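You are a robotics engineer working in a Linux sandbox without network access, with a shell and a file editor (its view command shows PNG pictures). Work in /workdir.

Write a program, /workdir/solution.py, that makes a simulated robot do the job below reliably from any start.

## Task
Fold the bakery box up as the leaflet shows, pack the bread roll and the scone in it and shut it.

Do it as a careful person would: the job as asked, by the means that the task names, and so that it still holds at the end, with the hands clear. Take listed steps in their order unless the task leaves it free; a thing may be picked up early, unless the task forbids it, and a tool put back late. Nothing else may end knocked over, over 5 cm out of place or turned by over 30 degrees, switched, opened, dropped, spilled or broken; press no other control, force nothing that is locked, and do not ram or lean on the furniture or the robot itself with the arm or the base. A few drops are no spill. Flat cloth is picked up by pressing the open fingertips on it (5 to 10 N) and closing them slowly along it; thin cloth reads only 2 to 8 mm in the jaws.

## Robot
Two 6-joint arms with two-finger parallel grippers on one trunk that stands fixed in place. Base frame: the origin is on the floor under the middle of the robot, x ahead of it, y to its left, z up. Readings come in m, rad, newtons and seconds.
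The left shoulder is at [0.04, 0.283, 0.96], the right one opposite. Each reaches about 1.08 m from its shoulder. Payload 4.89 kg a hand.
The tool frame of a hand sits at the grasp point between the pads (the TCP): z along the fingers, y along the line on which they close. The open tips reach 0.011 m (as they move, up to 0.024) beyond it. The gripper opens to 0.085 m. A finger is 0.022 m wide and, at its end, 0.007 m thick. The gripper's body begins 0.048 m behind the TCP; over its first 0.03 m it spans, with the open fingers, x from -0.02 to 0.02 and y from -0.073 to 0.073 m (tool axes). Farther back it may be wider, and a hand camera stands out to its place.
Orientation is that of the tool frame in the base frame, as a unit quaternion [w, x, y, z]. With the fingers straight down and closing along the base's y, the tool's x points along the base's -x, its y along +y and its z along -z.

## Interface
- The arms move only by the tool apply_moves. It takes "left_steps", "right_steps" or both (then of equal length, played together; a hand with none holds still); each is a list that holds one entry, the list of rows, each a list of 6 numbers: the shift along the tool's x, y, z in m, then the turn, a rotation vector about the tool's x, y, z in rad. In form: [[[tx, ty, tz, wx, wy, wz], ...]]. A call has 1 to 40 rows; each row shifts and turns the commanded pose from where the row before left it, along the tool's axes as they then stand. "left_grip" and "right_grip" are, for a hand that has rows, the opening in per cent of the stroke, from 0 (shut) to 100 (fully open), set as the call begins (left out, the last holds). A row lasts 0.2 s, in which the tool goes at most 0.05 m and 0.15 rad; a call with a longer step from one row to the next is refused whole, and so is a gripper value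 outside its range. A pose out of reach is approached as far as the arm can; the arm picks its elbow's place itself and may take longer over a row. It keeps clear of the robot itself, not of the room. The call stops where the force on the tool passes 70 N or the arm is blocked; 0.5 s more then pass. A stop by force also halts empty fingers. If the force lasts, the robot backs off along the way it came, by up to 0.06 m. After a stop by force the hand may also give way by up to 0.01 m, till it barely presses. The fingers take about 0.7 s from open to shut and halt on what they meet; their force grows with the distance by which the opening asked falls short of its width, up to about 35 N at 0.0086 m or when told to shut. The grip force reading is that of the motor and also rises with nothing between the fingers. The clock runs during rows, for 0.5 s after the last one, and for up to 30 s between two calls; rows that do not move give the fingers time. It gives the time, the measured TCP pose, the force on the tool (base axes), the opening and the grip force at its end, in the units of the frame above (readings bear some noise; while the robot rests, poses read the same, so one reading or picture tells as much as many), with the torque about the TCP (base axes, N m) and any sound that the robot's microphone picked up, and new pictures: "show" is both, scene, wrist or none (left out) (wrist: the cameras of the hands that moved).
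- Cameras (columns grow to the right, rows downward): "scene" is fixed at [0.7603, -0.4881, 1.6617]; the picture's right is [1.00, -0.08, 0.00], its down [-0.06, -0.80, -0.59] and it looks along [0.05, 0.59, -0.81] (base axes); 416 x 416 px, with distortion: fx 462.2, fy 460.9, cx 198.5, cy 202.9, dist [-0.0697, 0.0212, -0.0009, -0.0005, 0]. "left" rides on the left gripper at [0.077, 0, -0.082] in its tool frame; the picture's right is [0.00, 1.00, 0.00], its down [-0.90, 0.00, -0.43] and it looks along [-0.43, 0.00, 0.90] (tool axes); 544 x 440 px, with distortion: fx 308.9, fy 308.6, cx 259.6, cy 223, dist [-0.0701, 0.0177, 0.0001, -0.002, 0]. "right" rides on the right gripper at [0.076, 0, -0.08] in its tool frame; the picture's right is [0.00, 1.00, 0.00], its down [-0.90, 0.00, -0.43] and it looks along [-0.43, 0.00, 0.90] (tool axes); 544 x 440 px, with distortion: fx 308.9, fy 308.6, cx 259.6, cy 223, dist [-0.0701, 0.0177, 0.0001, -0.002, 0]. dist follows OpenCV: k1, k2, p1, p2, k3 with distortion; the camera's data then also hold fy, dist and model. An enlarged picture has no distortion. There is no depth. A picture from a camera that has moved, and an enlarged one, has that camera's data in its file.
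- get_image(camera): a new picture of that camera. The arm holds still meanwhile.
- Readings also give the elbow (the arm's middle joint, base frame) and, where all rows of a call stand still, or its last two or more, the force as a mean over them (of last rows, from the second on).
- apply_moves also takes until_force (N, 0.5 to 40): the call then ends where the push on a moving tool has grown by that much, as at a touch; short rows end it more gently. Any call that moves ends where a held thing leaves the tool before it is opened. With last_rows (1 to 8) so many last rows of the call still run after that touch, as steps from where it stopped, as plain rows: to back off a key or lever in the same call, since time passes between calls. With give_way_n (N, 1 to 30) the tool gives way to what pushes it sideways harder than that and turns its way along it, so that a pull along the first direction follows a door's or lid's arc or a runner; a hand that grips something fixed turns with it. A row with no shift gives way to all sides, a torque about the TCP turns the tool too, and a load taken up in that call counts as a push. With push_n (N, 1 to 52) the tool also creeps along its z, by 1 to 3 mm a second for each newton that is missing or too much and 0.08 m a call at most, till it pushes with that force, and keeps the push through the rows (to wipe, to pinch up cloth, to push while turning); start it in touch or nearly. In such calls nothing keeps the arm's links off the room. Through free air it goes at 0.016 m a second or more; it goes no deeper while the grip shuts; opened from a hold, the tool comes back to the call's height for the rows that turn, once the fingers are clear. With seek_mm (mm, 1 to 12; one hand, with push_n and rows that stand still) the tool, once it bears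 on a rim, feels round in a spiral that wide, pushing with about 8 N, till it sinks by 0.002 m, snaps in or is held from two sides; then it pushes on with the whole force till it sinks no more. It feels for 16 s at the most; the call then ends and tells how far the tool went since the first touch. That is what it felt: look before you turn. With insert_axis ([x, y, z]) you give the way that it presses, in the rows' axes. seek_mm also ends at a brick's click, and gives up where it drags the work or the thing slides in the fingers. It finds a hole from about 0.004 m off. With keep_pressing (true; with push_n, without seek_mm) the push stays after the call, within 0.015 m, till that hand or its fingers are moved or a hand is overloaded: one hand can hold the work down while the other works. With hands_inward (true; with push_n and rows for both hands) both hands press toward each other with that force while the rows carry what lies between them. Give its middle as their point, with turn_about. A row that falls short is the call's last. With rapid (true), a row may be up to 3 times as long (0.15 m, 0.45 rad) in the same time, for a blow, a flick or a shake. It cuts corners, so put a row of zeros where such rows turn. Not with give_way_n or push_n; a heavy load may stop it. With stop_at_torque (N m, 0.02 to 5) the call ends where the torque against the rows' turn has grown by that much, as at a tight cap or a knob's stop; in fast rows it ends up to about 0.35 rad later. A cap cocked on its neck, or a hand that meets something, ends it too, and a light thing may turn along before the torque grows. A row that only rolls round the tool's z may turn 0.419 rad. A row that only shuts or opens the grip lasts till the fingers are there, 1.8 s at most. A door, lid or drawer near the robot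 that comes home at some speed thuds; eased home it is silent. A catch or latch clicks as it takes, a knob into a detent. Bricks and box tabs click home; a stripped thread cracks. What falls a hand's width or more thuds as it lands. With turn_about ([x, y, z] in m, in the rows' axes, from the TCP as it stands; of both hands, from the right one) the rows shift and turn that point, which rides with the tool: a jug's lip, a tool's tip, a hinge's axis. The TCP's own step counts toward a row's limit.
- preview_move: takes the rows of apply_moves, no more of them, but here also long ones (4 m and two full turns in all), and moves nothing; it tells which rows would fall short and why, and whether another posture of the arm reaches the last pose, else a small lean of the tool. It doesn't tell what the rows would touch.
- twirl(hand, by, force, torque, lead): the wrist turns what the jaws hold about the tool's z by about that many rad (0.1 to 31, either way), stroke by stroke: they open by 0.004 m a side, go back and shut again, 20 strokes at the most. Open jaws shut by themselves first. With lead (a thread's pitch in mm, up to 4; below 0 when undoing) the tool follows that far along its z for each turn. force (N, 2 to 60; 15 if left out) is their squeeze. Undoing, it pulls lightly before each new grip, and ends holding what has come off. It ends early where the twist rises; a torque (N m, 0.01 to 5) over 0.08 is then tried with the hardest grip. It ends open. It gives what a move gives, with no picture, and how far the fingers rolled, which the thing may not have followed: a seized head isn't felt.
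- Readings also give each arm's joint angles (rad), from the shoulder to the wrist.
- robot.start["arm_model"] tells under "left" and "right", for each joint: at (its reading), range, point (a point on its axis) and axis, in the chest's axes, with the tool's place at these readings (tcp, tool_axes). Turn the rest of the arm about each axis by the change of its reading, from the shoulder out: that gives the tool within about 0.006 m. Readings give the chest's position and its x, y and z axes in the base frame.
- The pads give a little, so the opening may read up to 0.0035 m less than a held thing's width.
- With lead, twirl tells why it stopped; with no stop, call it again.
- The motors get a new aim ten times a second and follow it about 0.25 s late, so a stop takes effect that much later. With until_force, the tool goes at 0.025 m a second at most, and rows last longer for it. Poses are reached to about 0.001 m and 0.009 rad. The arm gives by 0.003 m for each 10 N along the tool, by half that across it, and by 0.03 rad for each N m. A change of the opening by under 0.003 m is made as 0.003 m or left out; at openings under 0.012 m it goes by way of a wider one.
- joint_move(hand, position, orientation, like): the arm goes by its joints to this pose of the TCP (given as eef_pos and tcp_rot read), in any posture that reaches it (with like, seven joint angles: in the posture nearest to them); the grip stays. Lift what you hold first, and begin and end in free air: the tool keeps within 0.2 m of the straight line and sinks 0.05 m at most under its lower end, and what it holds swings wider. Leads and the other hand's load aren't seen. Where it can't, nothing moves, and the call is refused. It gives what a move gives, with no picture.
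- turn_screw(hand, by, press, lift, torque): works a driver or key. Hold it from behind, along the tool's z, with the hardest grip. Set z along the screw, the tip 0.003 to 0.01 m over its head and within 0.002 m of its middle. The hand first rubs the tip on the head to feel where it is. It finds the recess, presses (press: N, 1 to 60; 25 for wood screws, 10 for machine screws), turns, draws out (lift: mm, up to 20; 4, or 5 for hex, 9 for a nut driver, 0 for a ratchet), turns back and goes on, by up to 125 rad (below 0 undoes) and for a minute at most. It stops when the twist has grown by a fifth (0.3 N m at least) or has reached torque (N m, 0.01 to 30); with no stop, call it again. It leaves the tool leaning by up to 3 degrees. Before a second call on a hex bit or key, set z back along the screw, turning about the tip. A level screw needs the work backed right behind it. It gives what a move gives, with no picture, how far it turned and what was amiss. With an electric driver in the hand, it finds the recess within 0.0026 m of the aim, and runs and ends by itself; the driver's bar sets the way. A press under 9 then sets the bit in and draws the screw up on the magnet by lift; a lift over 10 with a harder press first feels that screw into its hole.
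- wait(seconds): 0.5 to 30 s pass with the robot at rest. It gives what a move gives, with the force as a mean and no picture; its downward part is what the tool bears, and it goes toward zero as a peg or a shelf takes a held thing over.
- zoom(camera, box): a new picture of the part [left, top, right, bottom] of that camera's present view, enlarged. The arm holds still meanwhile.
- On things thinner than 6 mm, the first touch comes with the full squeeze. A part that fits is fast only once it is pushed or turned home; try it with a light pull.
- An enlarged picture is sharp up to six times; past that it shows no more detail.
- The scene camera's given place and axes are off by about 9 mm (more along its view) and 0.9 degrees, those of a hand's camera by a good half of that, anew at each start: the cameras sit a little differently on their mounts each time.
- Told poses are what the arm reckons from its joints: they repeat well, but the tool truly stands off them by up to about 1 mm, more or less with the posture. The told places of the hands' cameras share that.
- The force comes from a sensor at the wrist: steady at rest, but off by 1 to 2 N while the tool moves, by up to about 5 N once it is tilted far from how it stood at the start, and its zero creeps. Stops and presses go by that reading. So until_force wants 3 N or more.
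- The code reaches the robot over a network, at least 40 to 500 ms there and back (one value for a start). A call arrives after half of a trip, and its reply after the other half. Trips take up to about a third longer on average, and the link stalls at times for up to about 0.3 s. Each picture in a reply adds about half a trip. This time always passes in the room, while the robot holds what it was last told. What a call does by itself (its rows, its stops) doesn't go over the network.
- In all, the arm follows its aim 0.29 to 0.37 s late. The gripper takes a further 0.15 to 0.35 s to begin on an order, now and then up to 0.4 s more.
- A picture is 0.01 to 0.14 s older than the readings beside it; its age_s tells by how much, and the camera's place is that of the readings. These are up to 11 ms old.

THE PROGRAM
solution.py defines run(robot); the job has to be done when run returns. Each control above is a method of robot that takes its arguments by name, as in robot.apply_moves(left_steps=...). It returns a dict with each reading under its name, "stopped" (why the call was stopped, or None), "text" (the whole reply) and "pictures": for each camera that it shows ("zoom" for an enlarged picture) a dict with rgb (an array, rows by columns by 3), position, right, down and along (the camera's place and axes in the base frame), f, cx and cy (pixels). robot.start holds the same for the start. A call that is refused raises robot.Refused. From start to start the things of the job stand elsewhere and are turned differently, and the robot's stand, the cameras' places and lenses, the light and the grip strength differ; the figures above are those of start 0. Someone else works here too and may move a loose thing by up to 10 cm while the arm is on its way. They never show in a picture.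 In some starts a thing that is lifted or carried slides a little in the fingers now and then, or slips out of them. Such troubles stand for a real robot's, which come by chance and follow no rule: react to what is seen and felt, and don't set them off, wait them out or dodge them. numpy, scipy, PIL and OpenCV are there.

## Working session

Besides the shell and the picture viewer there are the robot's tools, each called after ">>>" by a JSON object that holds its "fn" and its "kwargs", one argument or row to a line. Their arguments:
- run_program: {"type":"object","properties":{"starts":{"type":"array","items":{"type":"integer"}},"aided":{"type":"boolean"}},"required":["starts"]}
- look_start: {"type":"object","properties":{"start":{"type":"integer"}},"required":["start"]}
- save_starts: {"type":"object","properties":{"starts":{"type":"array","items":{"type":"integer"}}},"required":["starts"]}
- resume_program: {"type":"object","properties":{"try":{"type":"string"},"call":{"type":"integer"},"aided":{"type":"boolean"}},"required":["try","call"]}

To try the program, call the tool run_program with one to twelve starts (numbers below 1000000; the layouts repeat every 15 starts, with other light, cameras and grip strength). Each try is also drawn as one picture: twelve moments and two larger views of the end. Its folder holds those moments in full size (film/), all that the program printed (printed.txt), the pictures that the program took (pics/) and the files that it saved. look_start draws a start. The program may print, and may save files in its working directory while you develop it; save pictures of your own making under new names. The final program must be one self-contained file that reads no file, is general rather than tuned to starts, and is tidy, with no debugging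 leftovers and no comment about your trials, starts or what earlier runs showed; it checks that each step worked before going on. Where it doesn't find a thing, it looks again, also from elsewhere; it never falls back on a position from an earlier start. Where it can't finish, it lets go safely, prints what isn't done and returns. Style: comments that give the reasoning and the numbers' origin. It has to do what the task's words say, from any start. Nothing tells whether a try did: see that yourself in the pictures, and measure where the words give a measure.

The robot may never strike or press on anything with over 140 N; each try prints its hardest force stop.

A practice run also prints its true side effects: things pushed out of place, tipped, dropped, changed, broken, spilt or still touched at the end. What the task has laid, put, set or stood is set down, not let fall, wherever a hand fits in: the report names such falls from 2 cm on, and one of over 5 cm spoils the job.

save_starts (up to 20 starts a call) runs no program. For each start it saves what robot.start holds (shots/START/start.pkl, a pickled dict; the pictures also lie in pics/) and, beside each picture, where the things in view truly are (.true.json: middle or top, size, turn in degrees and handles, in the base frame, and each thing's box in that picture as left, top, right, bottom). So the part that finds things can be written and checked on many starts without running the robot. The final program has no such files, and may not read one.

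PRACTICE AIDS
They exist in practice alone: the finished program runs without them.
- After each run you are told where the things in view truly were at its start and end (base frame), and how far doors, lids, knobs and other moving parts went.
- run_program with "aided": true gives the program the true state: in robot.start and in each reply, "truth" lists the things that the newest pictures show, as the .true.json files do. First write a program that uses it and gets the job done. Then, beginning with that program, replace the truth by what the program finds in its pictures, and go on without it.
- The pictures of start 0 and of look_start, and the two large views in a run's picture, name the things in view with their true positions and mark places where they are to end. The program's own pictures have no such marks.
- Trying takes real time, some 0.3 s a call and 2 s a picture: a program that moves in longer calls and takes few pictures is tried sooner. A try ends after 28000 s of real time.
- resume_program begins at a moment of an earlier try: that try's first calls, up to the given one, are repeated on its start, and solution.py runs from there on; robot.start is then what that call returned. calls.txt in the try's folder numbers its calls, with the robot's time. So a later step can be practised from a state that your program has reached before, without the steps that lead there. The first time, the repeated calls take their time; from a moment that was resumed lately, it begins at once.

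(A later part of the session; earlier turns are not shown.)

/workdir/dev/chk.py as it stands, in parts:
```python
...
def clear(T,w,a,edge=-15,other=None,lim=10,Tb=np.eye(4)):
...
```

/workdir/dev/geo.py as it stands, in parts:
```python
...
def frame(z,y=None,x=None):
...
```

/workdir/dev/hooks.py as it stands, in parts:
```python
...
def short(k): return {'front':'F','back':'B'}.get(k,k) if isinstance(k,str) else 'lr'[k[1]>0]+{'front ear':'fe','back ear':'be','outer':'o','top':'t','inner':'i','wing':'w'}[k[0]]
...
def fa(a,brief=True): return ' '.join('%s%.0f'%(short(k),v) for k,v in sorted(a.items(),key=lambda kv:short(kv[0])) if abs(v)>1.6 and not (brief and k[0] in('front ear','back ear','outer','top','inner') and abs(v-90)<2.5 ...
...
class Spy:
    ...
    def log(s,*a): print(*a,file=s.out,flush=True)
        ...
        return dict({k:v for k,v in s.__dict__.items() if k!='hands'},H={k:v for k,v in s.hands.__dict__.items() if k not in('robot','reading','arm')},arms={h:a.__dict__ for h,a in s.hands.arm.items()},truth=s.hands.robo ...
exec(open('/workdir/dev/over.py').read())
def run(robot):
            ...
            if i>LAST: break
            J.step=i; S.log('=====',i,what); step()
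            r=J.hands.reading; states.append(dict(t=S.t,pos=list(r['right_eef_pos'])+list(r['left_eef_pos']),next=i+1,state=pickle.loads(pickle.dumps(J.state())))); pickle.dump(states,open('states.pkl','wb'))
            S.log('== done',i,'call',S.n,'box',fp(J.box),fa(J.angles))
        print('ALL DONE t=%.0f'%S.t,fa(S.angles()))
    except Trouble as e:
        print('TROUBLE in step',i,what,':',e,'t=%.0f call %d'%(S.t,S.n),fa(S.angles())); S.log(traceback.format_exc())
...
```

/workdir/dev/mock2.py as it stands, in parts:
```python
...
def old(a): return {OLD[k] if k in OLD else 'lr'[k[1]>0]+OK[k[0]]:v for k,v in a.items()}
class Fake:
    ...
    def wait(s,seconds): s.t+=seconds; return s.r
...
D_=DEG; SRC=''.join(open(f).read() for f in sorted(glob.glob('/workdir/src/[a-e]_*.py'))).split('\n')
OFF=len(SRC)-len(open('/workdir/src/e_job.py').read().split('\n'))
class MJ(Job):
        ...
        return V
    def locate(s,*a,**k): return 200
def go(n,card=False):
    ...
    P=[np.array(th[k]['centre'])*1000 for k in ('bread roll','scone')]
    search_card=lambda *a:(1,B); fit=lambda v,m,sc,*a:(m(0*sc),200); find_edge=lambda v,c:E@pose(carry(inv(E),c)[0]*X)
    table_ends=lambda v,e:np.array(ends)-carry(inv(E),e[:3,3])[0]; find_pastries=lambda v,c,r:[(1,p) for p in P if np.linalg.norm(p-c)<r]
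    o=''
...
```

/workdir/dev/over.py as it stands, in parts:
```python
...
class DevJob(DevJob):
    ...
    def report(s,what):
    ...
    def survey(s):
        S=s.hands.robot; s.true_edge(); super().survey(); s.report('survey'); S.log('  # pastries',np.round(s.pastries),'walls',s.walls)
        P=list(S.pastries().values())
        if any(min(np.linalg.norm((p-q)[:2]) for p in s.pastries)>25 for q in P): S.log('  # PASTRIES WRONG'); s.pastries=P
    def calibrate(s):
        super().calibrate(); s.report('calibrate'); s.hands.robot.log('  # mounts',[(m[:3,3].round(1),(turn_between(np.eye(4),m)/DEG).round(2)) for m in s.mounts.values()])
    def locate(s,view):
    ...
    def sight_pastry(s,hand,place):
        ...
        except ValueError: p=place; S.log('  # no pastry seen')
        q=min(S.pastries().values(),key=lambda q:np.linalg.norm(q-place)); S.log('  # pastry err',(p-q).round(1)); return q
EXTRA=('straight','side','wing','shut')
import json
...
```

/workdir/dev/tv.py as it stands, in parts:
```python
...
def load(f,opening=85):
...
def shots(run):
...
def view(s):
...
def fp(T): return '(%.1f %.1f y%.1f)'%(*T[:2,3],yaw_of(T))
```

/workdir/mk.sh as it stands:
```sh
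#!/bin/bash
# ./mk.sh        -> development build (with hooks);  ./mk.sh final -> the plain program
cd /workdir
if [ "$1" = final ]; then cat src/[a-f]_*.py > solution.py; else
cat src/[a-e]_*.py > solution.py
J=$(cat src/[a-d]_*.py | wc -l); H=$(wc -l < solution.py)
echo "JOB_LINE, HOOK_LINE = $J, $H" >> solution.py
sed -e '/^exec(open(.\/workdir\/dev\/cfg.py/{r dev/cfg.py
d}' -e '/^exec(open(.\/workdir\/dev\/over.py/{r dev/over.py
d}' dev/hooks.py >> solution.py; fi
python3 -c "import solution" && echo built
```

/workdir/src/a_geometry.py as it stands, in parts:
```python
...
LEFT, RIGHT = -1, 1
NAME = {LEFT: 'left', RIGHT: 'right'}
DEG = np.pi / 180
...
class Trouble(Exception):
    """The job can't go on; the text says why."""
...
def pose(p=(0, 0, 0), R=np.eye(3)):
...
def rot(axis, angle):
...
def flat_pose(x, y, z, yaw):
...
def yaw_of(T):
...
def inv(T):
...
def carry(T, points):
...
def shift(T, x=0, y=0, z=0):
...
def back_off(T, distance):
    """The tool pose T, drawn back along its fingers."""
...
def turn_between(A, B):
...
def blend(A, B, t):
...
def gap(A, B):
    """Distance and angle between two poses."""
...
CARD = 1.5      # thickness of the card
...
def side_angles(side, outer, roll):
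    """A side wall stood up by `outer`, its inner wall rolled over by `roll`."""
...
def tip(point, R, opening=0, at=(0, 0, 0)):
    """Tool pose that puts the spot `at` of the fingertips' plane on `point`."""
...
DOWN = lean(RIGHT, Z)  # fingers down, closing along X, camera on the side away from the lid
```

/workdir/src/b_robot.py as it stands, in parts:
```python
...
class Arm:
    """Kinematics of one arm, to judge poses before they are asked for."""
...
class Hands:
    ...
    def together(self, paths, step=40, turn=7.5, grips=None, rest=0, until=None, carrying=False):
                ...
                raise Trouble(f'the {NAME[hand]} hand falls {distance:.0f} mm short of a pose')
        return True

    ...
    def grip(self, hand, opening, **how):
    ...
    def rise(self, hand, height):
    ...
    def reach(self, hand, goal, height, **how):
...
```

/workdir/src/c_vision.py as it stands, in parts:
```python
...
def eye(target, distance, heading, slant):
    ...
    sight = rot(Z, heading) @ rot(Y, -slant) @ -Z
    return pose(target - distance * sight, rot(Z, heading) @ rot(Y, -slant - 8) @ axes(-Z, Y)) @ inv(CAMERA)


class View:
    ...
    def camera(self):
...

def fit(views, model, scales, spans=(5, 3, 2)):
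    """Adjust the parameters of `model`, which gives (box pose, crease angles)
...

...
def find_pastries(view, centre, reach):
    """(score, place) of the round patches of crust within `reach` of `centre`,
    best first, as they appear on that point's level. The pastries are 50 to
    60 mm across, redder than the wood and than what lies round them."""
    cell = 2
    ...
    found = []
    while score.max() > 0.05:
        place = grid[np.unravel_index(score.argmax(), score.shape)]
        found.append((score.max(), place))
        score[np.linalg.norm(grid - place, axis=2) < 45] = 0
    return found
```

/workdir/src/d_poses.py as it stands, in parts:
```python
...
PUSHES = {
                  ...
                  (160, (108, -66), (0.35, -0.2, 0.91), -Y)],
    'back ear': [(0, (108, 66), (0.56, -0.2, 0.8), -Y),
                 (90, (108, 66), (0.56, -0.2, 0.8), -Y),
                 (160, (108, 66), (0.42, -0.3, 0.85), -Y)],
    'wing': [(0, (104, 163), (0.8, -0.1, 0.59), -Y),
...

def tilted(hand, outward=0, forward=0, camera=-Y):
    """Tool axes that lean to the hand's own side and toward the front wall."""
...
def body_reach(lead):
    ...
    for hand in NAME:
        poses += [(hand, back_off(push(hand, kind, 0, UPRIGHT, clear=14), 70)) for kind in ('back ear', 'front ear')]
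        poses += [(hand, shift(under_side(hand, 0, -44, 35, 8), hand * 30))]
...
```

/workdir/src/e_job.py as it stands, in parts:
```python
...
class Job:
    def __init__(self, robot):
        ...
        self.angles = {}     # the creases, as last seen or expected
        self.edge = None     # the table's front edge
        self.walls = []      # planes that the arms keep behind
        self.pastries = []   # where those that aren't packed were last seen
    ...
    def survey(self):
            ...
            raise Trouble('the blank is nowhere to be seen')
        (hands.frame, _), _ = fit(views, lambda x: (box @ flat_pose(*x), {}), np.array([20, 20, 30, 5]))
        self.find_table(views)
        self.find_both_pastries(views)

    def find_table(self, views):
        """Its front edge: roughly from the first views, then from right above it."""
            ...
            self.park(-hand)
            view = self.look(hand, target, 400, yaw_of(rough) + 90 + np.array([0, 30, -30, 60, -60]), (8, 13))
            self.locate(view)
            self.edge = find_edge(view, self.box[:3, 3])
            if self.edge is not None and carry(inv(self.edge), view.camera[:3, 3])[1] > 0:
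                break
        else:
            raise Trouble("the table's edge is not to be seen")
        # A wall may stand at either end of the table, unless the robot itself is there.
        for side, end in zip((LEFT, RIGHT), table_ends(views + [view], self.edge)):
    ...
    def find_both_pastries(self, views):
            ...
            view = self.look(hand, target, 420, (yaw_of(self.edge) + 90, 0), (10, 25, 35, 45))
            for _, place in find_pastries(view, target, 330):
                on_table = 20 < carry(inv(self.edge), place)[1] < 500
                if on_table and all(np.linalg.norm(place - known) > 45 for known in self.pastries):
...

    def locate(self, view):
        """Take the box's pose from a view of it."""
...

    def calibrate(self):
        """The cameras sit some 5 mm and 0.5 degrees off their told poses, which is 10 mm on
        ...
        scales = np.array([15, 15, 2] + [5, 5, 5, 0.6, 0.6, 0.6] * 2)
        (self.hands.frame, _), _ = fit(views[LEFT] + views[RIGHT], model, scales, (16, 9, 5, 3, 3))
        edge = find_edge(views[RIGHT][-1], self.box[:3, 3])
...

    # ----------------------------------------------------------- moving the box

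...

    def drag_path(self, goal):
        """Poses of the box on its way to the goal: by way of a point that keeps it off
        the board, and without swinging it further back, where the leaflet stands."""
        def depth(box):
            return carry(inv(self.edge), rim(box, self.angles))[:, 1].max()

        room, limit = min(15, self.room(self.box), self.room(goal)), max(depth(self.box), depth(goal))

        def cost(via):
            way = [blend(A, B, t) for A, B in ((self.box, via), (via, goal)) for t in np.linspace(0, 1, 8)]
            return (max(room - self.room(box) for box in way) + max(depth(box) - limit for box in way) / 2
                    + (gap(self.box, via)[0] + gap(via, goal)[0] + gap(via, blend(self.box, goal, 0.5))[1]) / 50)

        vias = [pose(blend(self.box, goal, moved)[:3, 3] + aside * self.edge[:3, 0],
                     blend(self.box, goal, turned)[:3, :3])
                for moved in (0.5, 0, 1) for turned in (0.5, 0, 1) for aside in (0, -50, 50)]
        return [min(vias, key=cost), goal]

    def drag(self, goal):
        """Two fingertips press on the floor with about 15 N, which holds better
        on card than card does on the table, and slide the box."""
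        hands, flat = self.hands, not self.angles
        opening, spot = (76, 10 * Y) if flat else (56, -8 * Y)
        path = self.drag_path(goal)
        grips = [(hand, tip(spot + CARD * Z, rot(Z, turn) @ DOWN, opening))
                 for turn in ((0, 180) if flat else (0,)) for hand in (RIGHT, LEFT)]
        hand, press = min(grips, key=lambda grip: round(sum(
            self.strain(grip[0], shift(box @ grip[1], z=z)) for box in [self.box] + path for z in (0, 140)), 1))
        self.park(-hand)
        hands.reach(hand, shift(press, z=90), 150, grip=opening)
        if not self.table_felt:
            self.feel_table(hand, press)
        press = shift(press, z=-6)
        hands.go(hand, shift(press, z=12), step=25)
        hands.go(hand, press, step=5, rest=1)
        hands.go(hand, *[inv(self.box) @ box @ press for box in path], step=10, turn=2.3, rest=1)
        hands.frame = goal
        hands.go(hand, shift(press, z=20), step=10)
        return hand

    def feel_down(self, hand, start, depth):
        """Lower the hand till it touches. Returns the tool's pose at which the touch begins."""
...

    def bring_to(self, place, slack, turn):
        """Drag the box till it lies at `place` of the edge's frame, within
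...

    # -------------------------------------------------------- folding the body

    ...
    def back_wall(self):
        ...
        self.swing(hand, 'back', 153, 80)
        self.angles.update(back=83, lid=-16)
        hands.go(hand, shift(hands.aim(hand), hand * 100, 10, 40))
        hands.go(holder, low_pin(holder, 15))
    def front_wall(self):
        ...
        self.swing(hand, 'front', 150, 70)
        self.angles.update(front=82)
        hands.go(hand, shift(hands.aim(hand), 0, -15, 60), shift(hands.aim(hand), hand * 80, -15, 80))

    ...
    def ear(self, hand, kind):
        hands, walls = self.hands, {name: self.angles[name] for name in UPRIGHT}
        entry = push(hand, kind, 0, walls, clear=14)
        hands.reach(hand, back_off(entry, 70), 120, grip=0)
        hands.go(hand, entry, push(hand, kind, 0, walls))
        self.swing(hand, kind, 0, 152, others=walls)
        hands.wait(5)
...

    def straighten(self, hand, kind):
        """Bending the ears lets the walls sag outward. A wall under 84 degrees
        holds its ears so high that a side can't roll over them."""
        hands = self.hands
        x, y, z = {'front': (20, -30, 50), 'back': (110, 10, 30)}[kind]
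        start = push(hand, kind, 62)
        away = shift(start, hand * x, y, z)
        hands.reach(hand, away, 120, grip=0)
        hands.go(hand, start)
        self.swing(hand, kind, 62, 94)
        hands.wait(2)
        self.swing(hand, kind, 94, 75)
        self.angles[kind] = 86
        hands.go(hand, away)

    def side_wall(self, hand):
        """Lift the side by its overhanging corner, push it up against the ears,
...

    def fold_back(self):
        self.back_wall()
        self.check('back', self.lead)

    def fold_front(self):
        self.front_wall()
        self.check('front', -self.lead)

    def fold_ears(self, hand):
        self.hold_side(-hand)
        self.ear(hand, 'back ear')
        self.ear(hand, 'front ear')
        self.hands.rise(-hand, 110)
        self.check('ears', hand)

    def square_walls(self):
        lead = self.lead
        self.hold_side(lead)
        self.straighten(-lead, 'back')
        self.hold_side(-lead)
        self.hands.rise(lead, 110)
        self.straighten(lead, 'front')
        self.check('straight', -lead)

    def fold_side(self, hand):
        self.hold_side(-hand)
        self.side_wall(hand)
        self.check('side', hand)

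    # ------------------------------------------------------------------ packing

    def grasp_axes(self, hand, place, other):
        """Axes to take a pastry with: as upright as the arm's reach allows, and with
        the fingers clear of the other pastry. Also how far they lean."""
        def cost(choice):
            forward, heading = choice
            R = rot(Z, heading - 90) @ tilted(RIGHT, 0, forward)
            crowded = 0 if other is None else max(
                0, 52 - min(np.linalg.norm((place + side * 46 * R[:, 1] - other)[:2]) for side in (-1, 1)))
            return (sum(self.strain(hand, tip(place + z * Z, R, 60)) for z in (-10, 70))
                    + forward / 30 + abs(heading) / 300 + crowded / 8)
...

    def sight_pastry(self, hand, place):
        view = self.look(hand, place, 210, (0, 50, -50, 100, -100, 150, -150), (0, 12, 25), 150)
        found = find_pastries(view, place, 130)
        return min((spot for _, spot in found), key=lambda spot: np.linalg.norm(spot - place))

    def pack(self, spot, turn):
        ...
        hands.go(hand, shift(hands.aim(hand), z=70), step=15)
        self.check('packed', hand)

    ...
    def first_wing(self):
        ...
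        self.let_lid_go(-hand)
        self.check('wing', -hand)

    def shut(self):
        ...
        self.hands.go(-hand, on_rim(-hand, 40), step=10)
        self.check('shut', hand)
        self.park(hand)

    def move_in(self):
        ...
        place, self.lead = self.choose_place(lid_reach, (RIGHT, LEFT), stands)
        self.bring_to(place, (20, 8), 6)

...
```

View /workdir/pics/m.png

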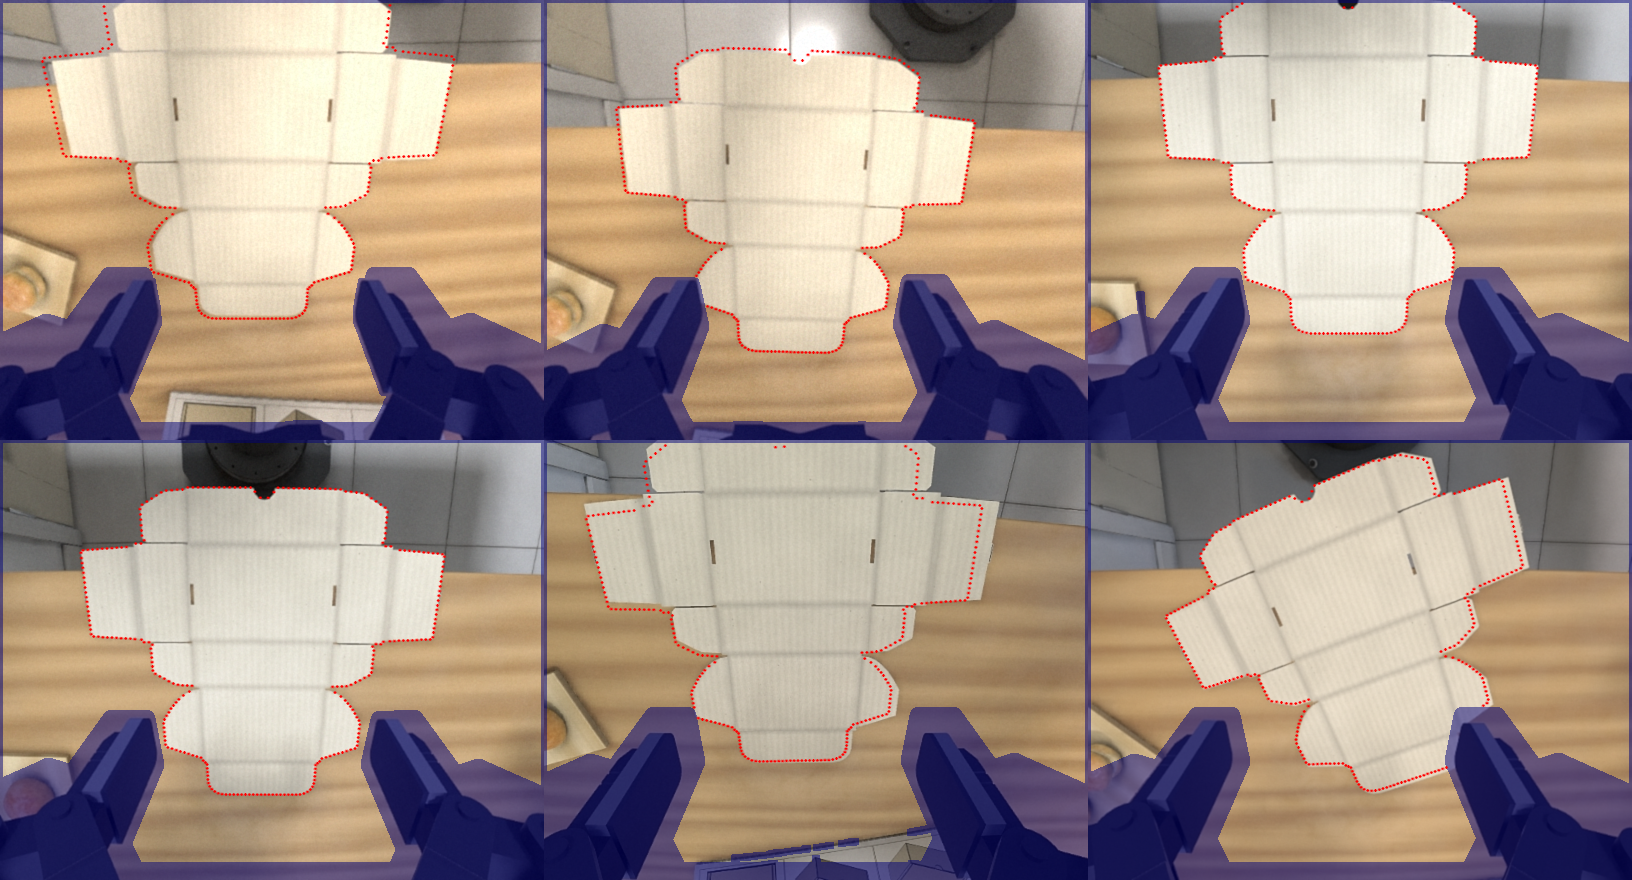

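```bash
cd /workdir; cat > /tmp/t8.py <<'E'
exec(open('/workdir/dev/tv.py').read())
EDGES={0:(45,458),4:(45,498),5:(0,500),7:(0,600),8:(0,600),9:(0,650),**{k:(0,550) for k in (1,2,3,6,13)},**{k:(0,400) for k in (10,11,12,14)}}
for run in sys.argv[1:]:
    a,d=EDGES[int(run.split('/')[1])%15]; E=flat_pose(0,0,740,a-90)@pose(d*Y)
    ALL=shots(run); M={h:np.eye(4) for h in NAME}
    for s in ALL: s['mount']=M[s['hand']]
    S=[s for s in ALL if 'calibrate' in s['stack']]
    V=[view(s) for s in S]; box=S[-1]['box'].copy(); box[2,3]=740
    def model(x):
        for hand,error in zip(NAME,x[3:].reshape(2,6)): M[hand][:]=pose(error[:3],cv2.Rodrigues(error[3:]*DEG)[0])
        return box@flat_pose(x[0],x[1],0,x[2]),{}
    t=time.time(); B,_=fit(V,model,np.array([15,15,2]+[5,5,5,.6,.6,.6]*2),(16,9,5,3,2))
    print(run,fp(inv(S[-1]['true_box'])@B),[(m[:3,3].round(1),(turn_between(np.eye(4),m)/DEG).round(2)) for m in M.values()],'%.0fs'%(time.time()-t))
    for s in ALL:
        if s['step']>1: break
        v=view(s); e=find_edge(v,B[:3,3]); b,_,q=read_box(v,s['true_box'],{})
        print('  ',s['n'],s['hand'],s['stack'][1:3],fp(inv(s['true_box'])@b),'q%.2f'%q,'camdepth %.0f'%carry(inv(E),v.camera[:3,3])[1],None if e is None else '%.1f %.2f'%(carry(inv(E),e[:3,3])[1],yaw_of(inv(E)@e)))
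E
python3 /tmp/t8.py 037/0 037/9 037/14
```

```text
037/0 (-0.9 0.2 y-0.7) [(array([-3.8, -4.2, -6.3]), array([ 0.08, -0.32,  0.35])), (array([ 1.5, -1.9, -9.1]), array([-0.2 ,  0.07,  0.33]))] 1s
   4 -1 ['survey'] (-1.0 -2.5 y-0.4) q1.00 camdepth 96 -8.4 -0.62
   8 1 ['survey'] (3.7 -1.4 y-0.4) q0.99 camdepth -224 -20.1 -0.72
   12 -1 ['find_table', 'survey'] (0.1 0.1 y-0.4) q1.00 camdepth 57 -6.1 -0.59
   16 1 ['find_both_pastries', 'survey'] (-1.0 5.8 y-0.4) q1.00 camdepth -83 None
   31 -1 ['look_at_box', 'check'] (-0.5 0.1 y-0.7) q0.98 camdepth 2 -7.5 -0.58
   34 -1 ['look_at_box', 'calibrate'] (-1.4 0.4 y-0.7) q0.98 camdepth 86 None
   37 -1 ['look_at_box', 'calibrate'] (-0.7 0.9 y-0.7) q0.98 camdepth 89 None
   40 -1 ['look_at_box', 'calibrate'] (-0.9 0.2 y-0.7) q0.96 camdepth 70 -6.5 -0.56
   44 1 ['look_at_box', 'calibrate'] (-0.4 -0.7 y-0.7) q0.87 camdepth 65 None
   47 1 ['look_at_box', 'calibrate'] (-0.9 -0.5 y-0.7) q0.92 camdepth 103 -7.2 -0.61
   50 1 ['look_at_box', 'calibrate'] (-0.9 0.1 y-0.7) q0.99 camdepth 14 None
   61 1 ['look_at_box', 'check'] (-0.7 -0.3 y-0.5) q0.88 camdepth 3 -8.1 -0.58
   72 1 ['look_at_box', 'check'] (-0.8 -0.3 y-0.1) q0.86 camdepth 1 -8.1 -0.61
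   83 1 ['look_at_box', 'check'] (-1.3 -0.4 y-0.8) q0.88 camdepth 2 -8.0 -0.61
037/9 (-1.0 -0.3 y-0.1) [(array([ 1.1, -3.2, 12.7]), array([-0.24,  0.12,  0.48])), (array([-4. , -2.6,  2.8]), array([-0.58, -0.35, -0.03]))] 1s
   4 -1 ['survey'] (-2.5 -3.0 y-0.1) q1.00 camdepth -87 -7.7 -1.10
   8 1 ['survey'] (1.4 -0.2 y-0.1) q1.00 camdepth -88 -0.4 -0.94
   12 1 ['find_table', 'survey'] (-0.9 0.0 y-0.1) q1.00 camdepth 61 1.1 -0.46
   15 1 ['find_both_pastries', 'survey'] (1.2 3.2 y-0.2) q1.00 camdepth 42 None
   29 1 ['look_at_box', 'check'] (-0.8 -0.7 y-0.1) q0.97 camdepth 8 -0.4 -0.45
   33 -1 ['look_at_box', 'calibrate'] (-1.2 -0.6 y-0.1) q0.97 camdepth 62 None
   36 -1 ['look_at_box', 'calibrate'] (-1.3 -0.3 y-0.1) q1.00 camdepth 95 None
   39 -1 ['look_at_box', 'calibrate'] (-1.3 -0.2 y-0.1) q1.00 camdepth 27 0.5 -0.41
   43 1 ['look_at_box', 'calibrate'] (-0.9 -0.0 y-0.1) q1.00 camdepth 90 None
   46 1 ['look_at_box', 'calibrate'] (0.2 -0.4 y-0.1) q1.00 camdepth 76 None
   49 1 ['look_at_box', 'calibrate'] (-0.8 -0.3 y-0.1) q1.00 camdepth 25 0.4 -0.50
   59 1 ['look_at_box', 'check'] (-1.1 -0.7 y-0.1) q0.98 camdepth 7 -0.2 -0.46
   69 1 ['look_at_box', 'check'] (-0.9 -0.9 y-0.6) q0.99 camdepth 6 -0.5 -0.46
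037/14 (-0.5 0.3 y-0.1) [(array([-0.9, -4.8, -5.6]), array([ 0.74,  0.32, -0.28])), (array([-1.6,  0.7,  1.9]), array([ 0.32, -0.11, -0.04]))] 1s
   4 -1 ['survey'] (-1.0 0.6 y-0.3) q1.00 camdepth 156 1.3 -0.25
   8 1 ['survey'] (-0.0 2.5 y-0.3) q1.00 camdepth 165 3.3 -0.14
   12 -1 ['find_table', 'survey'] (0.7 0.4 y-0.3) q1.00 camdepth 72 1.2 -0.25
   16 1 ['find_both_pastries', 'survey'] (1.2 2.8 y-0.4) q1.00 camdepth 157 None
   30 1 ['look_at_box', 'check'] (-0.8 0.1 y-0.1) q1.00 camdepth 22 0.9 -0.23
   34 -1 ['look_at_box', 'calibrate'] (-0.3 0.4 y-0.1) q1.00 camdepth 89 None
   37 -1 ['look_at_box', 'calibrate'] (0.5 0.2 y-0.1) q1.00 camdepth 90 None
   40 -1 ['look_at_box', 'calibrate'] (-0.5 0.3 y-0.1) q0.98 camdepth 72 1.6 -0.25
   44 1 ['look_at_box', 'calibrate'] (-0.5 -0.1 y-0.1) q0.99 camdepth 92 85.6 -0.87
   47 1 ['look_at_box', 'calibrate'] (-0.7 0.3 y-0.1) q1.00 camdepth 94 86.1 0.82
   50 1 ['look_at_box', 'calibrate'] (-0.8 0.2 y-0.1) q1.00 camdepth 80 1.8 -0.23
   61 1 ['look_at_box', 'check'] (-0.5 0.3 y-0.6) q1.00 camdepth 10 0.8 -0.22<string>:626: RuntimeWarning: invalid value encountered in divide
<string>:629: RuntimeWarning: invalid value encountered in divide
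```

```bash
cd /workdir; cat > /tmp/t5.py <<'E'
import sys; sys.argv=['x']; exec(open('/workdir/dev/mock2.py').read())
st=pickle.load(open('/workdir/shots/14/start.pkl','rb')); A={h:Arm(st,h) for h in NAME}
SITES={'14':(flat_pose(425,13,740,-90),[(-Y,585)]),'9':(flat_pose(675,25,740,-90),[(-Y,585)]),'0':(flat_pose(665,8,740,-45),[]),'4':(flat_pose(662,67,740,-45),[])}
for K in ([(0,(112,64),(0.6,-0.2,0.77),X),(90,(110,64),(0.56,-0.2,0.8),-Y),(160,(108,65),(0.42,-0.3,0.85),-Y)],
          [(0,(112,64),(0.6,-0.15,0.78),(1,-.3,0)),(90,(110,64),(0.56,-0.2,0.8),-Y),(160,(108,65),(0.42,-0.3,0.85),-Y)],
          [(0,(112,64),(0.6,-0.1,0.79),X),(30,(112,64),(0.6,-0.15,0.79),(1,-.4,0)),(90,(110,64),(0.56,-0.2,0.8),-Y),(160,(108,65),(0.42,-0.3,0.85),-Y)],
          ):
    PUSHES['back ear']=K; o=''
    e=lambda h,b=83:push(h,'back ear',0,{'back':b},clear=18)
    for n,(B,W) in SITES.items():
        o+=' %s:%s'%(n,'/'.join('%.1f'%max(A[h].strain(B@T,W) for T in [e(h),shift(e(h),h*30),shift(e(h),h*30,0,60)]+[push(h,'back ear',a,UPRIGHT) for a in (0,30,60,90,150)]) for h in NAME))
    print(K[0],o)
    for b,bt in ((74,68),(74,74),(83,77),(83,83),(83,89)):
        T=e(1,b); P=[shift(T,x,0,z) for x,z in ((30,100),(30,60),(30,30),(30,0),(20,0),(10,0),(0,0))]
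        m=min((x for Q in P for x in chk.clear(Q,0,old({'back':bt,'lid':-16,('back ear',1):-7}),-25,None,30) if x[1]!='TABLE'),key=lambda x:x[0]); c=' B%d/%d entry %s |'%(b,bt,chk.say([m]))
        for a in (0,20,45,70,100,130,152):
            r=chk.clear(push(1,'back ear',a,{'back':b}),0,old({'back':bt,'lid':-16,('back ear',1):a,'front':84}),-25,None,5)
            c+=' %d[%s]'%(a,chk.say([x for x in r if not(x[1]=='rbe' and x[2][:3] in('pad','bac'))]))
        print(c)
E
python3 /tmp/t5.py
```

```text
(0, (112, 64), (0.6, -0.2, 0.77), array([1., 0., 0.]))  14:0.0/0.0 9:0.0/0.0 0:0.0/0.0 4:0.0/0.1
 B74/68 entry rbe:back+ 0 | 0[TABLE:pad+ 1] 20[row:pad+ 4] 45[] 70[] 100[] 130[] 152[]
 B74/74 entry rbe:back+ 3 | 0[TABLE:pad+ 1] 20[row:pad+ 4] 45[] 70[] 100[] 130[] 152[]
 B83/77 entry rbe:back+ 2 | 0[TABLE:pad+ 4] 20[row:pad+ 5] 45[] 70[] 100[] 130[] 152[]
 B83/83 entry rbe:back+ 5 | 0[TABLE:pad+ 4] 20[row:pad+ 5] 45[] 70[] 100[] 130[] 152[]
 B83/89 entry rbe:back+ 9 | 0[TABLE:pad+ 4] 20[row:pad+ 5] 45[] 70[] 100[] 130[] 152[]
(0, (112, 64), (0.6, -0.15, 0.78), (1, -0.3, 0))  14:0.0/0.0 9:0.0/0.0 0:0.0/0.1 4:0.0/0.4
 B74/68 entry rbe:back+ 0 | 0[TABLE:pad- 2] 20[TABLE:pad- 5 row:pad+ 5] 45[] 70[] 100[] 130[] 152[]
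 B74/74 entry rbe:back+ 4 | 0[TABLE:pad- 2] 20[TABLE:pad- 5 row:pad+ 5] 45[] 70[] 100[] 130[] 152[]
 B83/77 entry rbe:back+ 5 | 0[TABLE:pad- 5] 20[] 45[] 70[] 100[] 130[] 152[]
 B83/83 entry rbe:back+ 8 | 0[TABLE:pad- 5] 20[] 45[] 70[] 100[] 130[] 152[]
 B83/89 entry rbe:knuck+ 11 | 0[TABLE:pad- 5] 20[] 45[] 70[] 100[] 130[] 152[]
(0, (112, 64), (0.6, -0.1, 0.79), array([1., 0., 0.]))  14:0.0/0.0 9:0.0/0.0 0:0.0/0.4 4:0.0/1.4
 B74/68 entry rbe:back+ 1 | 0[TABLE:pad+ 1] 20[row:pad+ 4] 45[] 70[] 100[] 130[] 152[]
 B74/74 entry rbe:back+ 5 | 0[TABLE:pad+ 1] 20[row:pad+ 4] 45[] 70[] 100[] 130[] 152[]
 B83/77 entry rbe:back+ 4 | 0[TABLE:pad+ 4] 20[] 45[] 70[] 100[] 130[] 152[]
 B83/83 entry rbe:back+ 8 | 0[TABLE:pad+ 4] 20[] 45[] 70[] 100[] 130[] 152[]
 B83/89 entry rbe:back+ 12 | 0[TABLE:pad+ 4] 20[] 45[] 70[] 100[] 130[] 152[]
```

```bash
cd /workdir; python3 - <<'E'
p='src/d_poses.py'; s=open(p).read()
s=s.replace("""    'back ear': [(0, (108, 66), (0.56, -0.2, 0.8), -Y),
                 (90, (108, 66), (0.56, -0.2, 0.8), -Y),
                 (160, (108, 66), (0.42, -0.3, 0.85), -Y)],""","""    'back ear': [(0, (112, 67), (0.6, -0.15, 0.78), (1, -0.3, 0)),
                 (90, (110, 65), (0.56, -0.2, 0.8), -Y),
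                 (160, (108, 65), (0.42, -0.3, 0.85), -Y)],""")
s=s.replace("""def tilted(hand""","""def beside_ear(hand, kind, walls, outward):
    \"\"\"The shut fingers 20 mm off an ear's outer face, and `outward` of the spot to be pushed.\"\"\"
    return shift(push(hand, kind, 0, walls), hand * outward, 20 if kind == 'back ear' else -20)


def tilted(hand""")
s=s.replace("""[(hand, back_off(push(hand, kind, 0, UPRIGHT, clear=14), 70)) for kind in ('back ear', 'front ear')]""",
"""[(hand, shift(beside_ear(hand, kind, UPRIGHT, 30), z=60)) for kind in ('back ear', 'front ear')]""")
open(p,'w').write(s)

p='src/e_job.py'; s=open(p).read()
def sub(a,b,new):
    global s
    i=s.index(a); j=s.index(b,i); s=s[:i]+new+s[j:]
s=s.replace("""        self.edge = None     # the table's front edge
""","""        self.edge = None     # the table's front edge, and the view that it is taken from
        self.edge_view = None
""")
s=s.replace("""(hands.frame, _), _ = fit(views, lambda x: (box @ flat_pose(*x), {}), np.array([20, 20, 30, 5]))""",
"""hands.frame, _ = fit(views, lambda x: (box @ flat_pose(*x), {}), np.array([20, 20, 30, 5]), WIDE_SPANS)""")
sub("            view = self.look(hand, target, 400, yaw_of(rough)","        else:\n            raise Trouble(\"the table's edge","""            view = self.look(hand, target, 400, yaw_of(rough) + 90 + np.array([0, 30, -30, 60, -60]), (8, 13))
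            self.edge, self.edge_view = find_edge(view, centre), view
            if self.edge is not None and carry(inv(self.edge), view.camera[:3, 3])[1] > 0:
                break
""")
s=s.replace("""            for _, place in find_pastries(view, target, 330):
""","""            for place in find_pastries(view, target, 330):
""")
sub("    def locate(self","    def calibrate","""    def locate(self, view, moved=()):
        \"\"\"Take the box's pose and its creases' angles from a view, if it shows them.\"\"\"
        box, angles, share = read_box(view, self.box, self.angles, moved)
        score = 0
        if share < 0.75:  # it may be further off than that search reaches
            score, rough = search_card([view], self.angles, self.box, 130, range(-60, 61, 4))
            box, angles, share = max((box, angles, share), read_box(view, rough, self.angles, moved),
                                     key=lambda found: found[2])
        # A flat blank's silhouette is proof enough, which helps till the cameras are calibrated.
        if share < 0.58 and not self.angles and score > 0.33:
            box, share = rough, 1
        if share >= 0.58:
            self.hands.frame, self.angles = box, angles
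        return share >= 0.58

    def check(self, hand, *moved):
        \"\"\"Look at the box after the creases `moved` were worked on; if need be from elsewhere.\"\"\"
        for hand, distance, turn in ((hand, 340, 0), (hand, 380, hand * 50), (-hand, 440, 0)):
            if self.locate(self.look_at_box(hand, distance, turn), moved):
                return
        raise Trouble('the box is not to be made out')

""")
sub("        (self.hands.frame, _), _ = fit(views[LEFT]","    # ----------------------------------------------------------- moving","""        self.hands.frame, _ = fit(views[LEFT] + views[RIGHT], model, scales, WIDE_SPANS)
        edge = find_edge(self.edge_view, self.box[:3, 3])
        if edge is not None:
            self.edge = edge

""")
sub("    def drag_path","    def feel_down","""    def drag_path(self, goal):
        \"\"\"Poses of the box on its way to the goal: by way of a point that keeps it off
        the board, and without swinging it further back, where the leaflet stands.\"\"\"
        def depth(box):
            return carry(inv(self.edge), rim(box, self.angles))[:, 1].max()

        def leg(start, end):
            # Two fingertips turn the box only while it slides, by a degree in 4 mm. Where
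            # the way is too short for that, they go round small circles as well.
            distance, angle = gap(start, end)
            laps = np.ceil(4 * angle / (2 * np.pi * 12)) if distance < 4 * angle - 4 else 0
            return [pose(self.edge[:3, :3] @ (12 * Y - rot(Z, 360 * laps * t) @ (12 * Y))) @ blend(start, end, t)
                    for t in np.linspace(0, 1, int(10 * laps or 6) + 1)[1:]]

        room, limit = min(15, self.room(self.box), self.room(goal)), max(depth(self.box), depth(goal))

        def cost(way):
            return (max(room - self.room(box) for box in way) + max(depth(box) - limit for box in way) / 2
                    + sum(gap(*step)[0] for step in zip([self.box] + way, way)) / 50)

        vias = [pose(blend(self.box, goal, moved)[:3, 3] + aside * self.edge[:3, 0],
                     blend(self.box, goal, turned)[:3, :3])
                for moved in (0.5, 0, 1) for turned in (0.5, 0, 1) for aside in (0, -50, 50)]
        return min([leg(self.box, goal)] + [leg(self.box, via) + leg(via, goal) for via in vias], key=cost)

    def drag(self, goal):
        \"\"\"Two fingertips press on the floor with about 15 N, which holds better
        on card than card does on the table, and slide the box.\"\"\"
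        hands, flat = self.hands, not self.angles
        opening, spot = (76, 10 * Y) if flat else (56, -8 * Y)
        moves = [inv(self.box) @ box for box in self.drag_path(goal)]
        grips = [(hand, tip(spot + CARD * Z, rot(Z, turn) @ DOWN, opening))
                 for turn in ((0, 180) if flat else (0,)) for hand in (RIGHT, LEFT)]
        hand, press = min(grips, key=lambda grip: round(sum(
            self.strain(grip[0], shift(self.box @ move @ grip[1], z=z))
            for move in (np.eye(4), moves[len(moves) // 2], moves[-1]) for z in (0, 140)), 1))
        self.park(-hand)
        hands.reach(hand, shift(press, z=90), 150, grip=opening)
        if not self.table_felt:
            self.feel_table(hand, press)
        press = shift(press, z=-6)
        hands.go(hand, shift(press, z=12), step=25)
        hands.go(hand, press, step=5, rest=1)
        hands.go(hand, *[move @ press for move in moves], step=10, turn=2.5, rest=1)
        hands.frame = self.box @ moves[-1]
        hands.go(hand, shift(press, z=20), step=10)
        return hand

""")
sub("    def bring_to","    # -------------------------------------------------------- folding","""    def bring_to(self, place, along, across):
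        \"\"\"Drag the box till the flat blank's ends would lie within `along` and `across`
        the edge of where they do at `place`, which is given in the edge's frame. The tips
        slip by about a tenth of the way, so it takes a second go as a rule.\"\"\"
        ends = np.array([-190 * X, 190 * X])
        for _ in range(6):
            goal = self.edge @ place
            off = inv(goal) @ self.box
            if np.all(np.abs(carry(off, ends) - ends)[:, :2] < (along, across)):
                return
            self.check(self.drag(blend(self.box, goal, 100 / max(100, abs(yaw_of(off))))))
        raise Trouble('the box does not slide to where it is wanted')

    def set_up(self):
        # The hand whose shoulder lies more in front of the box leads.
        self.lead = LEFT if yaw_of(self.edge) < -105 else RIGHT
        place, _ = self.choose_place(body_reach, [self.lead], [(OVERHANG, 0)])
        spot = carry(self.edge, place[:3, 3])
        # The blank stays well on the table till the cameras can be trusted.
        self.bring_to(shift(place, y=35), 35, 30)
        self.calibrate()
        self.stand = pose((carry(inv(self.edge), spot)[0], OVERHANG, 0))
        self.bring_to(self.stand, 20, 4)

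    def keep_at_edge(self):
        \"\"\"Each step draws the blank a mm or two toward the robot, which does no harm.\"\"\"
        self.bring_to(shift(self.stand, y=-2), 35, 7.5)

""")
s=s.replace("        self.angles.update(back=83, lid=-16)\n","        self.angles.update({'back': 83, 'lid': -16, ('back ear', LEFT): -7, ('back ear', RIGHT): -7})\n")
s=s.replace("        self.angles.update(front=82)\n","        self.angles.update({'front': 85, ('front ear', LEFT): -7, ('front ear', RIGHT): -7})\n")
sub("        entry = push(hand, kind, 0, walls, clear=14)","        self.swing(hand, kind, 0, 152","""        hands.reach(hand, beside_ear(hand, kind, walls, 30), 120, grip=0)
        hands.go(hand, beside_ear(hand, kind, walls, 0), push(hand, kind, 0, walls), step=15)
""")
sub("    def straighten","    def side_wall","""    def straighten(self, hand, kind):
        \"\"\"Bending the ears lets the walls sag outward. A wall under 84 degrees
        holds its ears so high that a side can't roll over them.\"\"\"
        hands, start = self.hands, min(self.angles[kind], 82) - 20
        x, y, z = {'front': (20, -30, 50), 'back': (110, 10, 30)}[kind]
        away = shift(push(hand, kind, start), hand * x, y, z)
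        hands.reach(hand, away, 120, grip=0)
        hands.go(hand, push(hand, kind, start))
        self.swing(hand, kind, start, 96)
        hands.wait(3)
        self.swing(hand, kind, 96, start)
        self.angles[kind] = 87
        hands.go(hand, away)

""")
sub("    def fold_back","    # ------------------------------------------------------------------ packing","""    def fold_back(self):
        self.keep_at_edge()
        self.back_wall()
        self.check(self.lead, 'back', 'lid')
        return self.angles['back'] > 72

    def fold_front(self):
        self.keep_at_edge()
        self.front_wall()
        self.check(-self.lead, 'front')
        return self.angles['front'] > 72

    def fold_ears(self, hand):
        ears = [('back ear', hand), ('front ear', hand)]
        self.keep_at_edge()
        if min(self.angles[kind] for kind in UPRIGHT) < 68:
            self.square_walls()
        self.hold_side(-hand)
        for kind, _ in [ear for ear in ears if self.angles[ear] < 72]:
            self.ear(hand, kind)
        self.hands.rise(-hand, 110)
        self.check(hand, *UPRIGHT, *ears)
        return all(self.angles[ear] >= 72 for ear in ears)

    def square_walls(self):
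        for hand, kind in ((-self.lead, 'back'), (self.lead, 'front')):
            if self.angles[kind] < 86:
                self.hold_side(-hand)
                self.straighten(hand, kind)
                self.hands.rise(-hand, 110)
        self.check(-self.lead, *UPRIGHT)
        return all(self.angles[kind] > 83 for kind in UPRIGHT)

    def fold_side(self, hand):
        self.keep_at_edge()
        self.hold_side(-hand)
        self.side_wall(hand)
        self.hands.rise(-hand, 110)
        self.check(hand, *side_angles(hand, 0, 0))
        return sum(self.angles[name] for name in side_angles(hand, 0, 0)) > 250

""")
s=s.replace("self.check('packed', hand)","self.check(hand)\n        return True")
s=s.replace("self.check('wing', -hand)","self.check(-hand, 'lid', ('wing', hand))\n        return self.angles['wing', hand] > 86")
s=s.replace("""        self.check('shut', hand)
        self.park(hand)
""","""        self.check(hand, 'lid')
        self.park(hand)
        return self.angles['lid'] > 85
""")
s=s.replace("self.bring_to(place, (20, 8), 6)","self.bring_to(place, 22, 18)\n        return True")
s=s.replace("        self.find_both_pastries(views)\n","        self.find_both_pastries(views)\n        return True\n")
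s=s.replace("        self.bring_to(self.stand, 20, 4)\n","        self.bring_to(self.stand, 20, 4)\n        return True\n")
s=s.replace("return min((spot for _, spot in found), key","return min(found, key")
open(p,'w').write(s)

p='src/c_vision.py'; s=open(p).read()
s=s.replace("def fit(views, model, scales, spans=(5, 3, 2)):","WIDE_SPANS = (16, 9, 5, 3, 2)  # pixels searched round after round, from a start that may be 15 mm off\n\n\ndef fit(views, model, scales, spans=WIDE_SPANS[2:]):")
s=s.replace('''    """(score, place) of the round patches of crust within `reach` of `centre`,
    best first, as they appear on that point's level. The pastries are 50 to
    60 mm across, redder than the wood and than what lies round them."""''','''    """The round patches of crust within `reach` of `centre`, best first, as they
    appear on that point's level. The pastries are 50 to 60 mm across, and about
    0.2 redder than what lies round them; the wood's grain makes 0.1 at the most."""''')
s=s.replace("""    while score.max() > 0.05:
        place = grid[np.unravel_index(score.argmax(), score.shape)]
        found.append((score.max(), place))
""","""    while score.max() > 0.125:
        place = grid[np.unravel_index(score.argmax(), score.shape)]
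        found.append(place)
""")
open(p,'w').write(s)

p='dev/mock2.py'; s=open(p).read()
s=s.replace("fit=lambda v,m,sc,*a:(m(0*sc),200)","fit=lambda v,m,sc,*a:m(0*sc)").replace("[(1,p) for p in P if","[p for p in P if").replace("return 200","return True")
open(p,'w').write(s)
p='dev/hooks.py'; s=open(p).read()
s=s.replace("J.step=i; S.log('=====',i,what); step()","""J.step=i; S.log('=====',i,what)
            for k in range(3):
                if step(): break
                S.log('  # NOT DONE',fa(J.angles)); print('retry',i,fa(J.angles),'| true',fa(S.angles()))
            else: raise Trouble('three tries')""")
open(p,'w').write(s)
p='dev/over.py'; s=open(p).read()
i=s.index("    def locate"); j=s.index("    def sight_pastry")
s=s[:i]+"""    def locate(s,view,moved=()):
        S=s.hands.robot; ok=super().locate(view,moved); T=S.angles()
        q=support(view,s.box,s.angles)/max(contour(view,s.box,s.angles)[3].sum(),50)+0.4
        S.log('  # locate',ok,'q%.2f'%q,*([] if S.box() is None else ['err',fp(inv(S.box())@s.box),' '.join('%s%.0f/%.0f'%(short(k),v,T.get(k,999)) for k,v in s.angles.items() if abs(v-T.get(k,999))>3)]))
        return ok
"""+s[j:]
s=s.replace("s.report('survey');","s.report('survey');").replace("""if any(min(np.linalg.norm((p-q)[:2]) for p in s.pastries)>25 for q in P): S.log('  # PASTRIES WRONG'); s.pastries=P
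""","""if any(min(np.linalg.norm((p-q)[:2]) for p in s.pastries)>25 for q in P): S.log('  # PASTRIES WRONG'); s.pastries=P
        return True
""").replace("return q\n","return p\n")
open(p,'w').write(s)
E
./mk.sh; time python3 dev/mock2.py 0 1 2 3 4 5 6 7
```

```text
built
== 0  [642.  41.] -45 1 [627. 190.] -75 -1 t 778 calls 326
    back_wall swing  arms -3:pad+/pad+@381.306.278
    hold_side press  arms -15:sbox/back-@406.328.282
== 1  [575.  20.] -90 1 [612.  20.] -90 1 t 754 calls 326
    back_wall swing  arms -3:pad+/pad+@381.306.278
    hold_side press  arms -15:w2/mid-@406.328.282
== 2  [575. -11.] -90 1 [612. -11.] -90 1 t 748 calls 325
    look  Rwall -16:@58.34
    back_wall swing  arms -3:pad+/pad+@381.306.278
    hold_side press  arms -16:w2/mid-@406.328.282
== 3  [575.  -9.] -90 1 [612.  -9.] -90 1 t 751 calls 325
    back_wall swing  arms -3:pad+/pad+@381.306.278
    hold_side press  arms -16:w2/mid-@406.328.282
== 4  TROUBLE a pose is out of the right arm's reach in draw the blank to the table's edge t 69 calls 32
== 5  [525.  24.] -90 1 [562.  24.] -90 1 t 760 calls 327
    back_wall swing  arms -3:pad+/pad+@381.306.278
    hold_side press  arms -15:w2/mid-@406.328.282
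== 6  [575. -23.] -90 1 [612. -23.] -90 1 t 746 calls 325
    back_wall swing  arms -3:pad+/pad+@381.306.278
    hold_side press  arms -16:w2/mid-@406.328.282
== 7  [625.  14.] -90 1 [662.  14.] -90 1 t 747 calls 326
    back_wall swing  arms -3:pad+/pad+@381.306.278
    hold_side press  arms -15:w2/mid-@406.328.282
real	5m0.814s
user	4m30.034s
sys	0m29.228s
```

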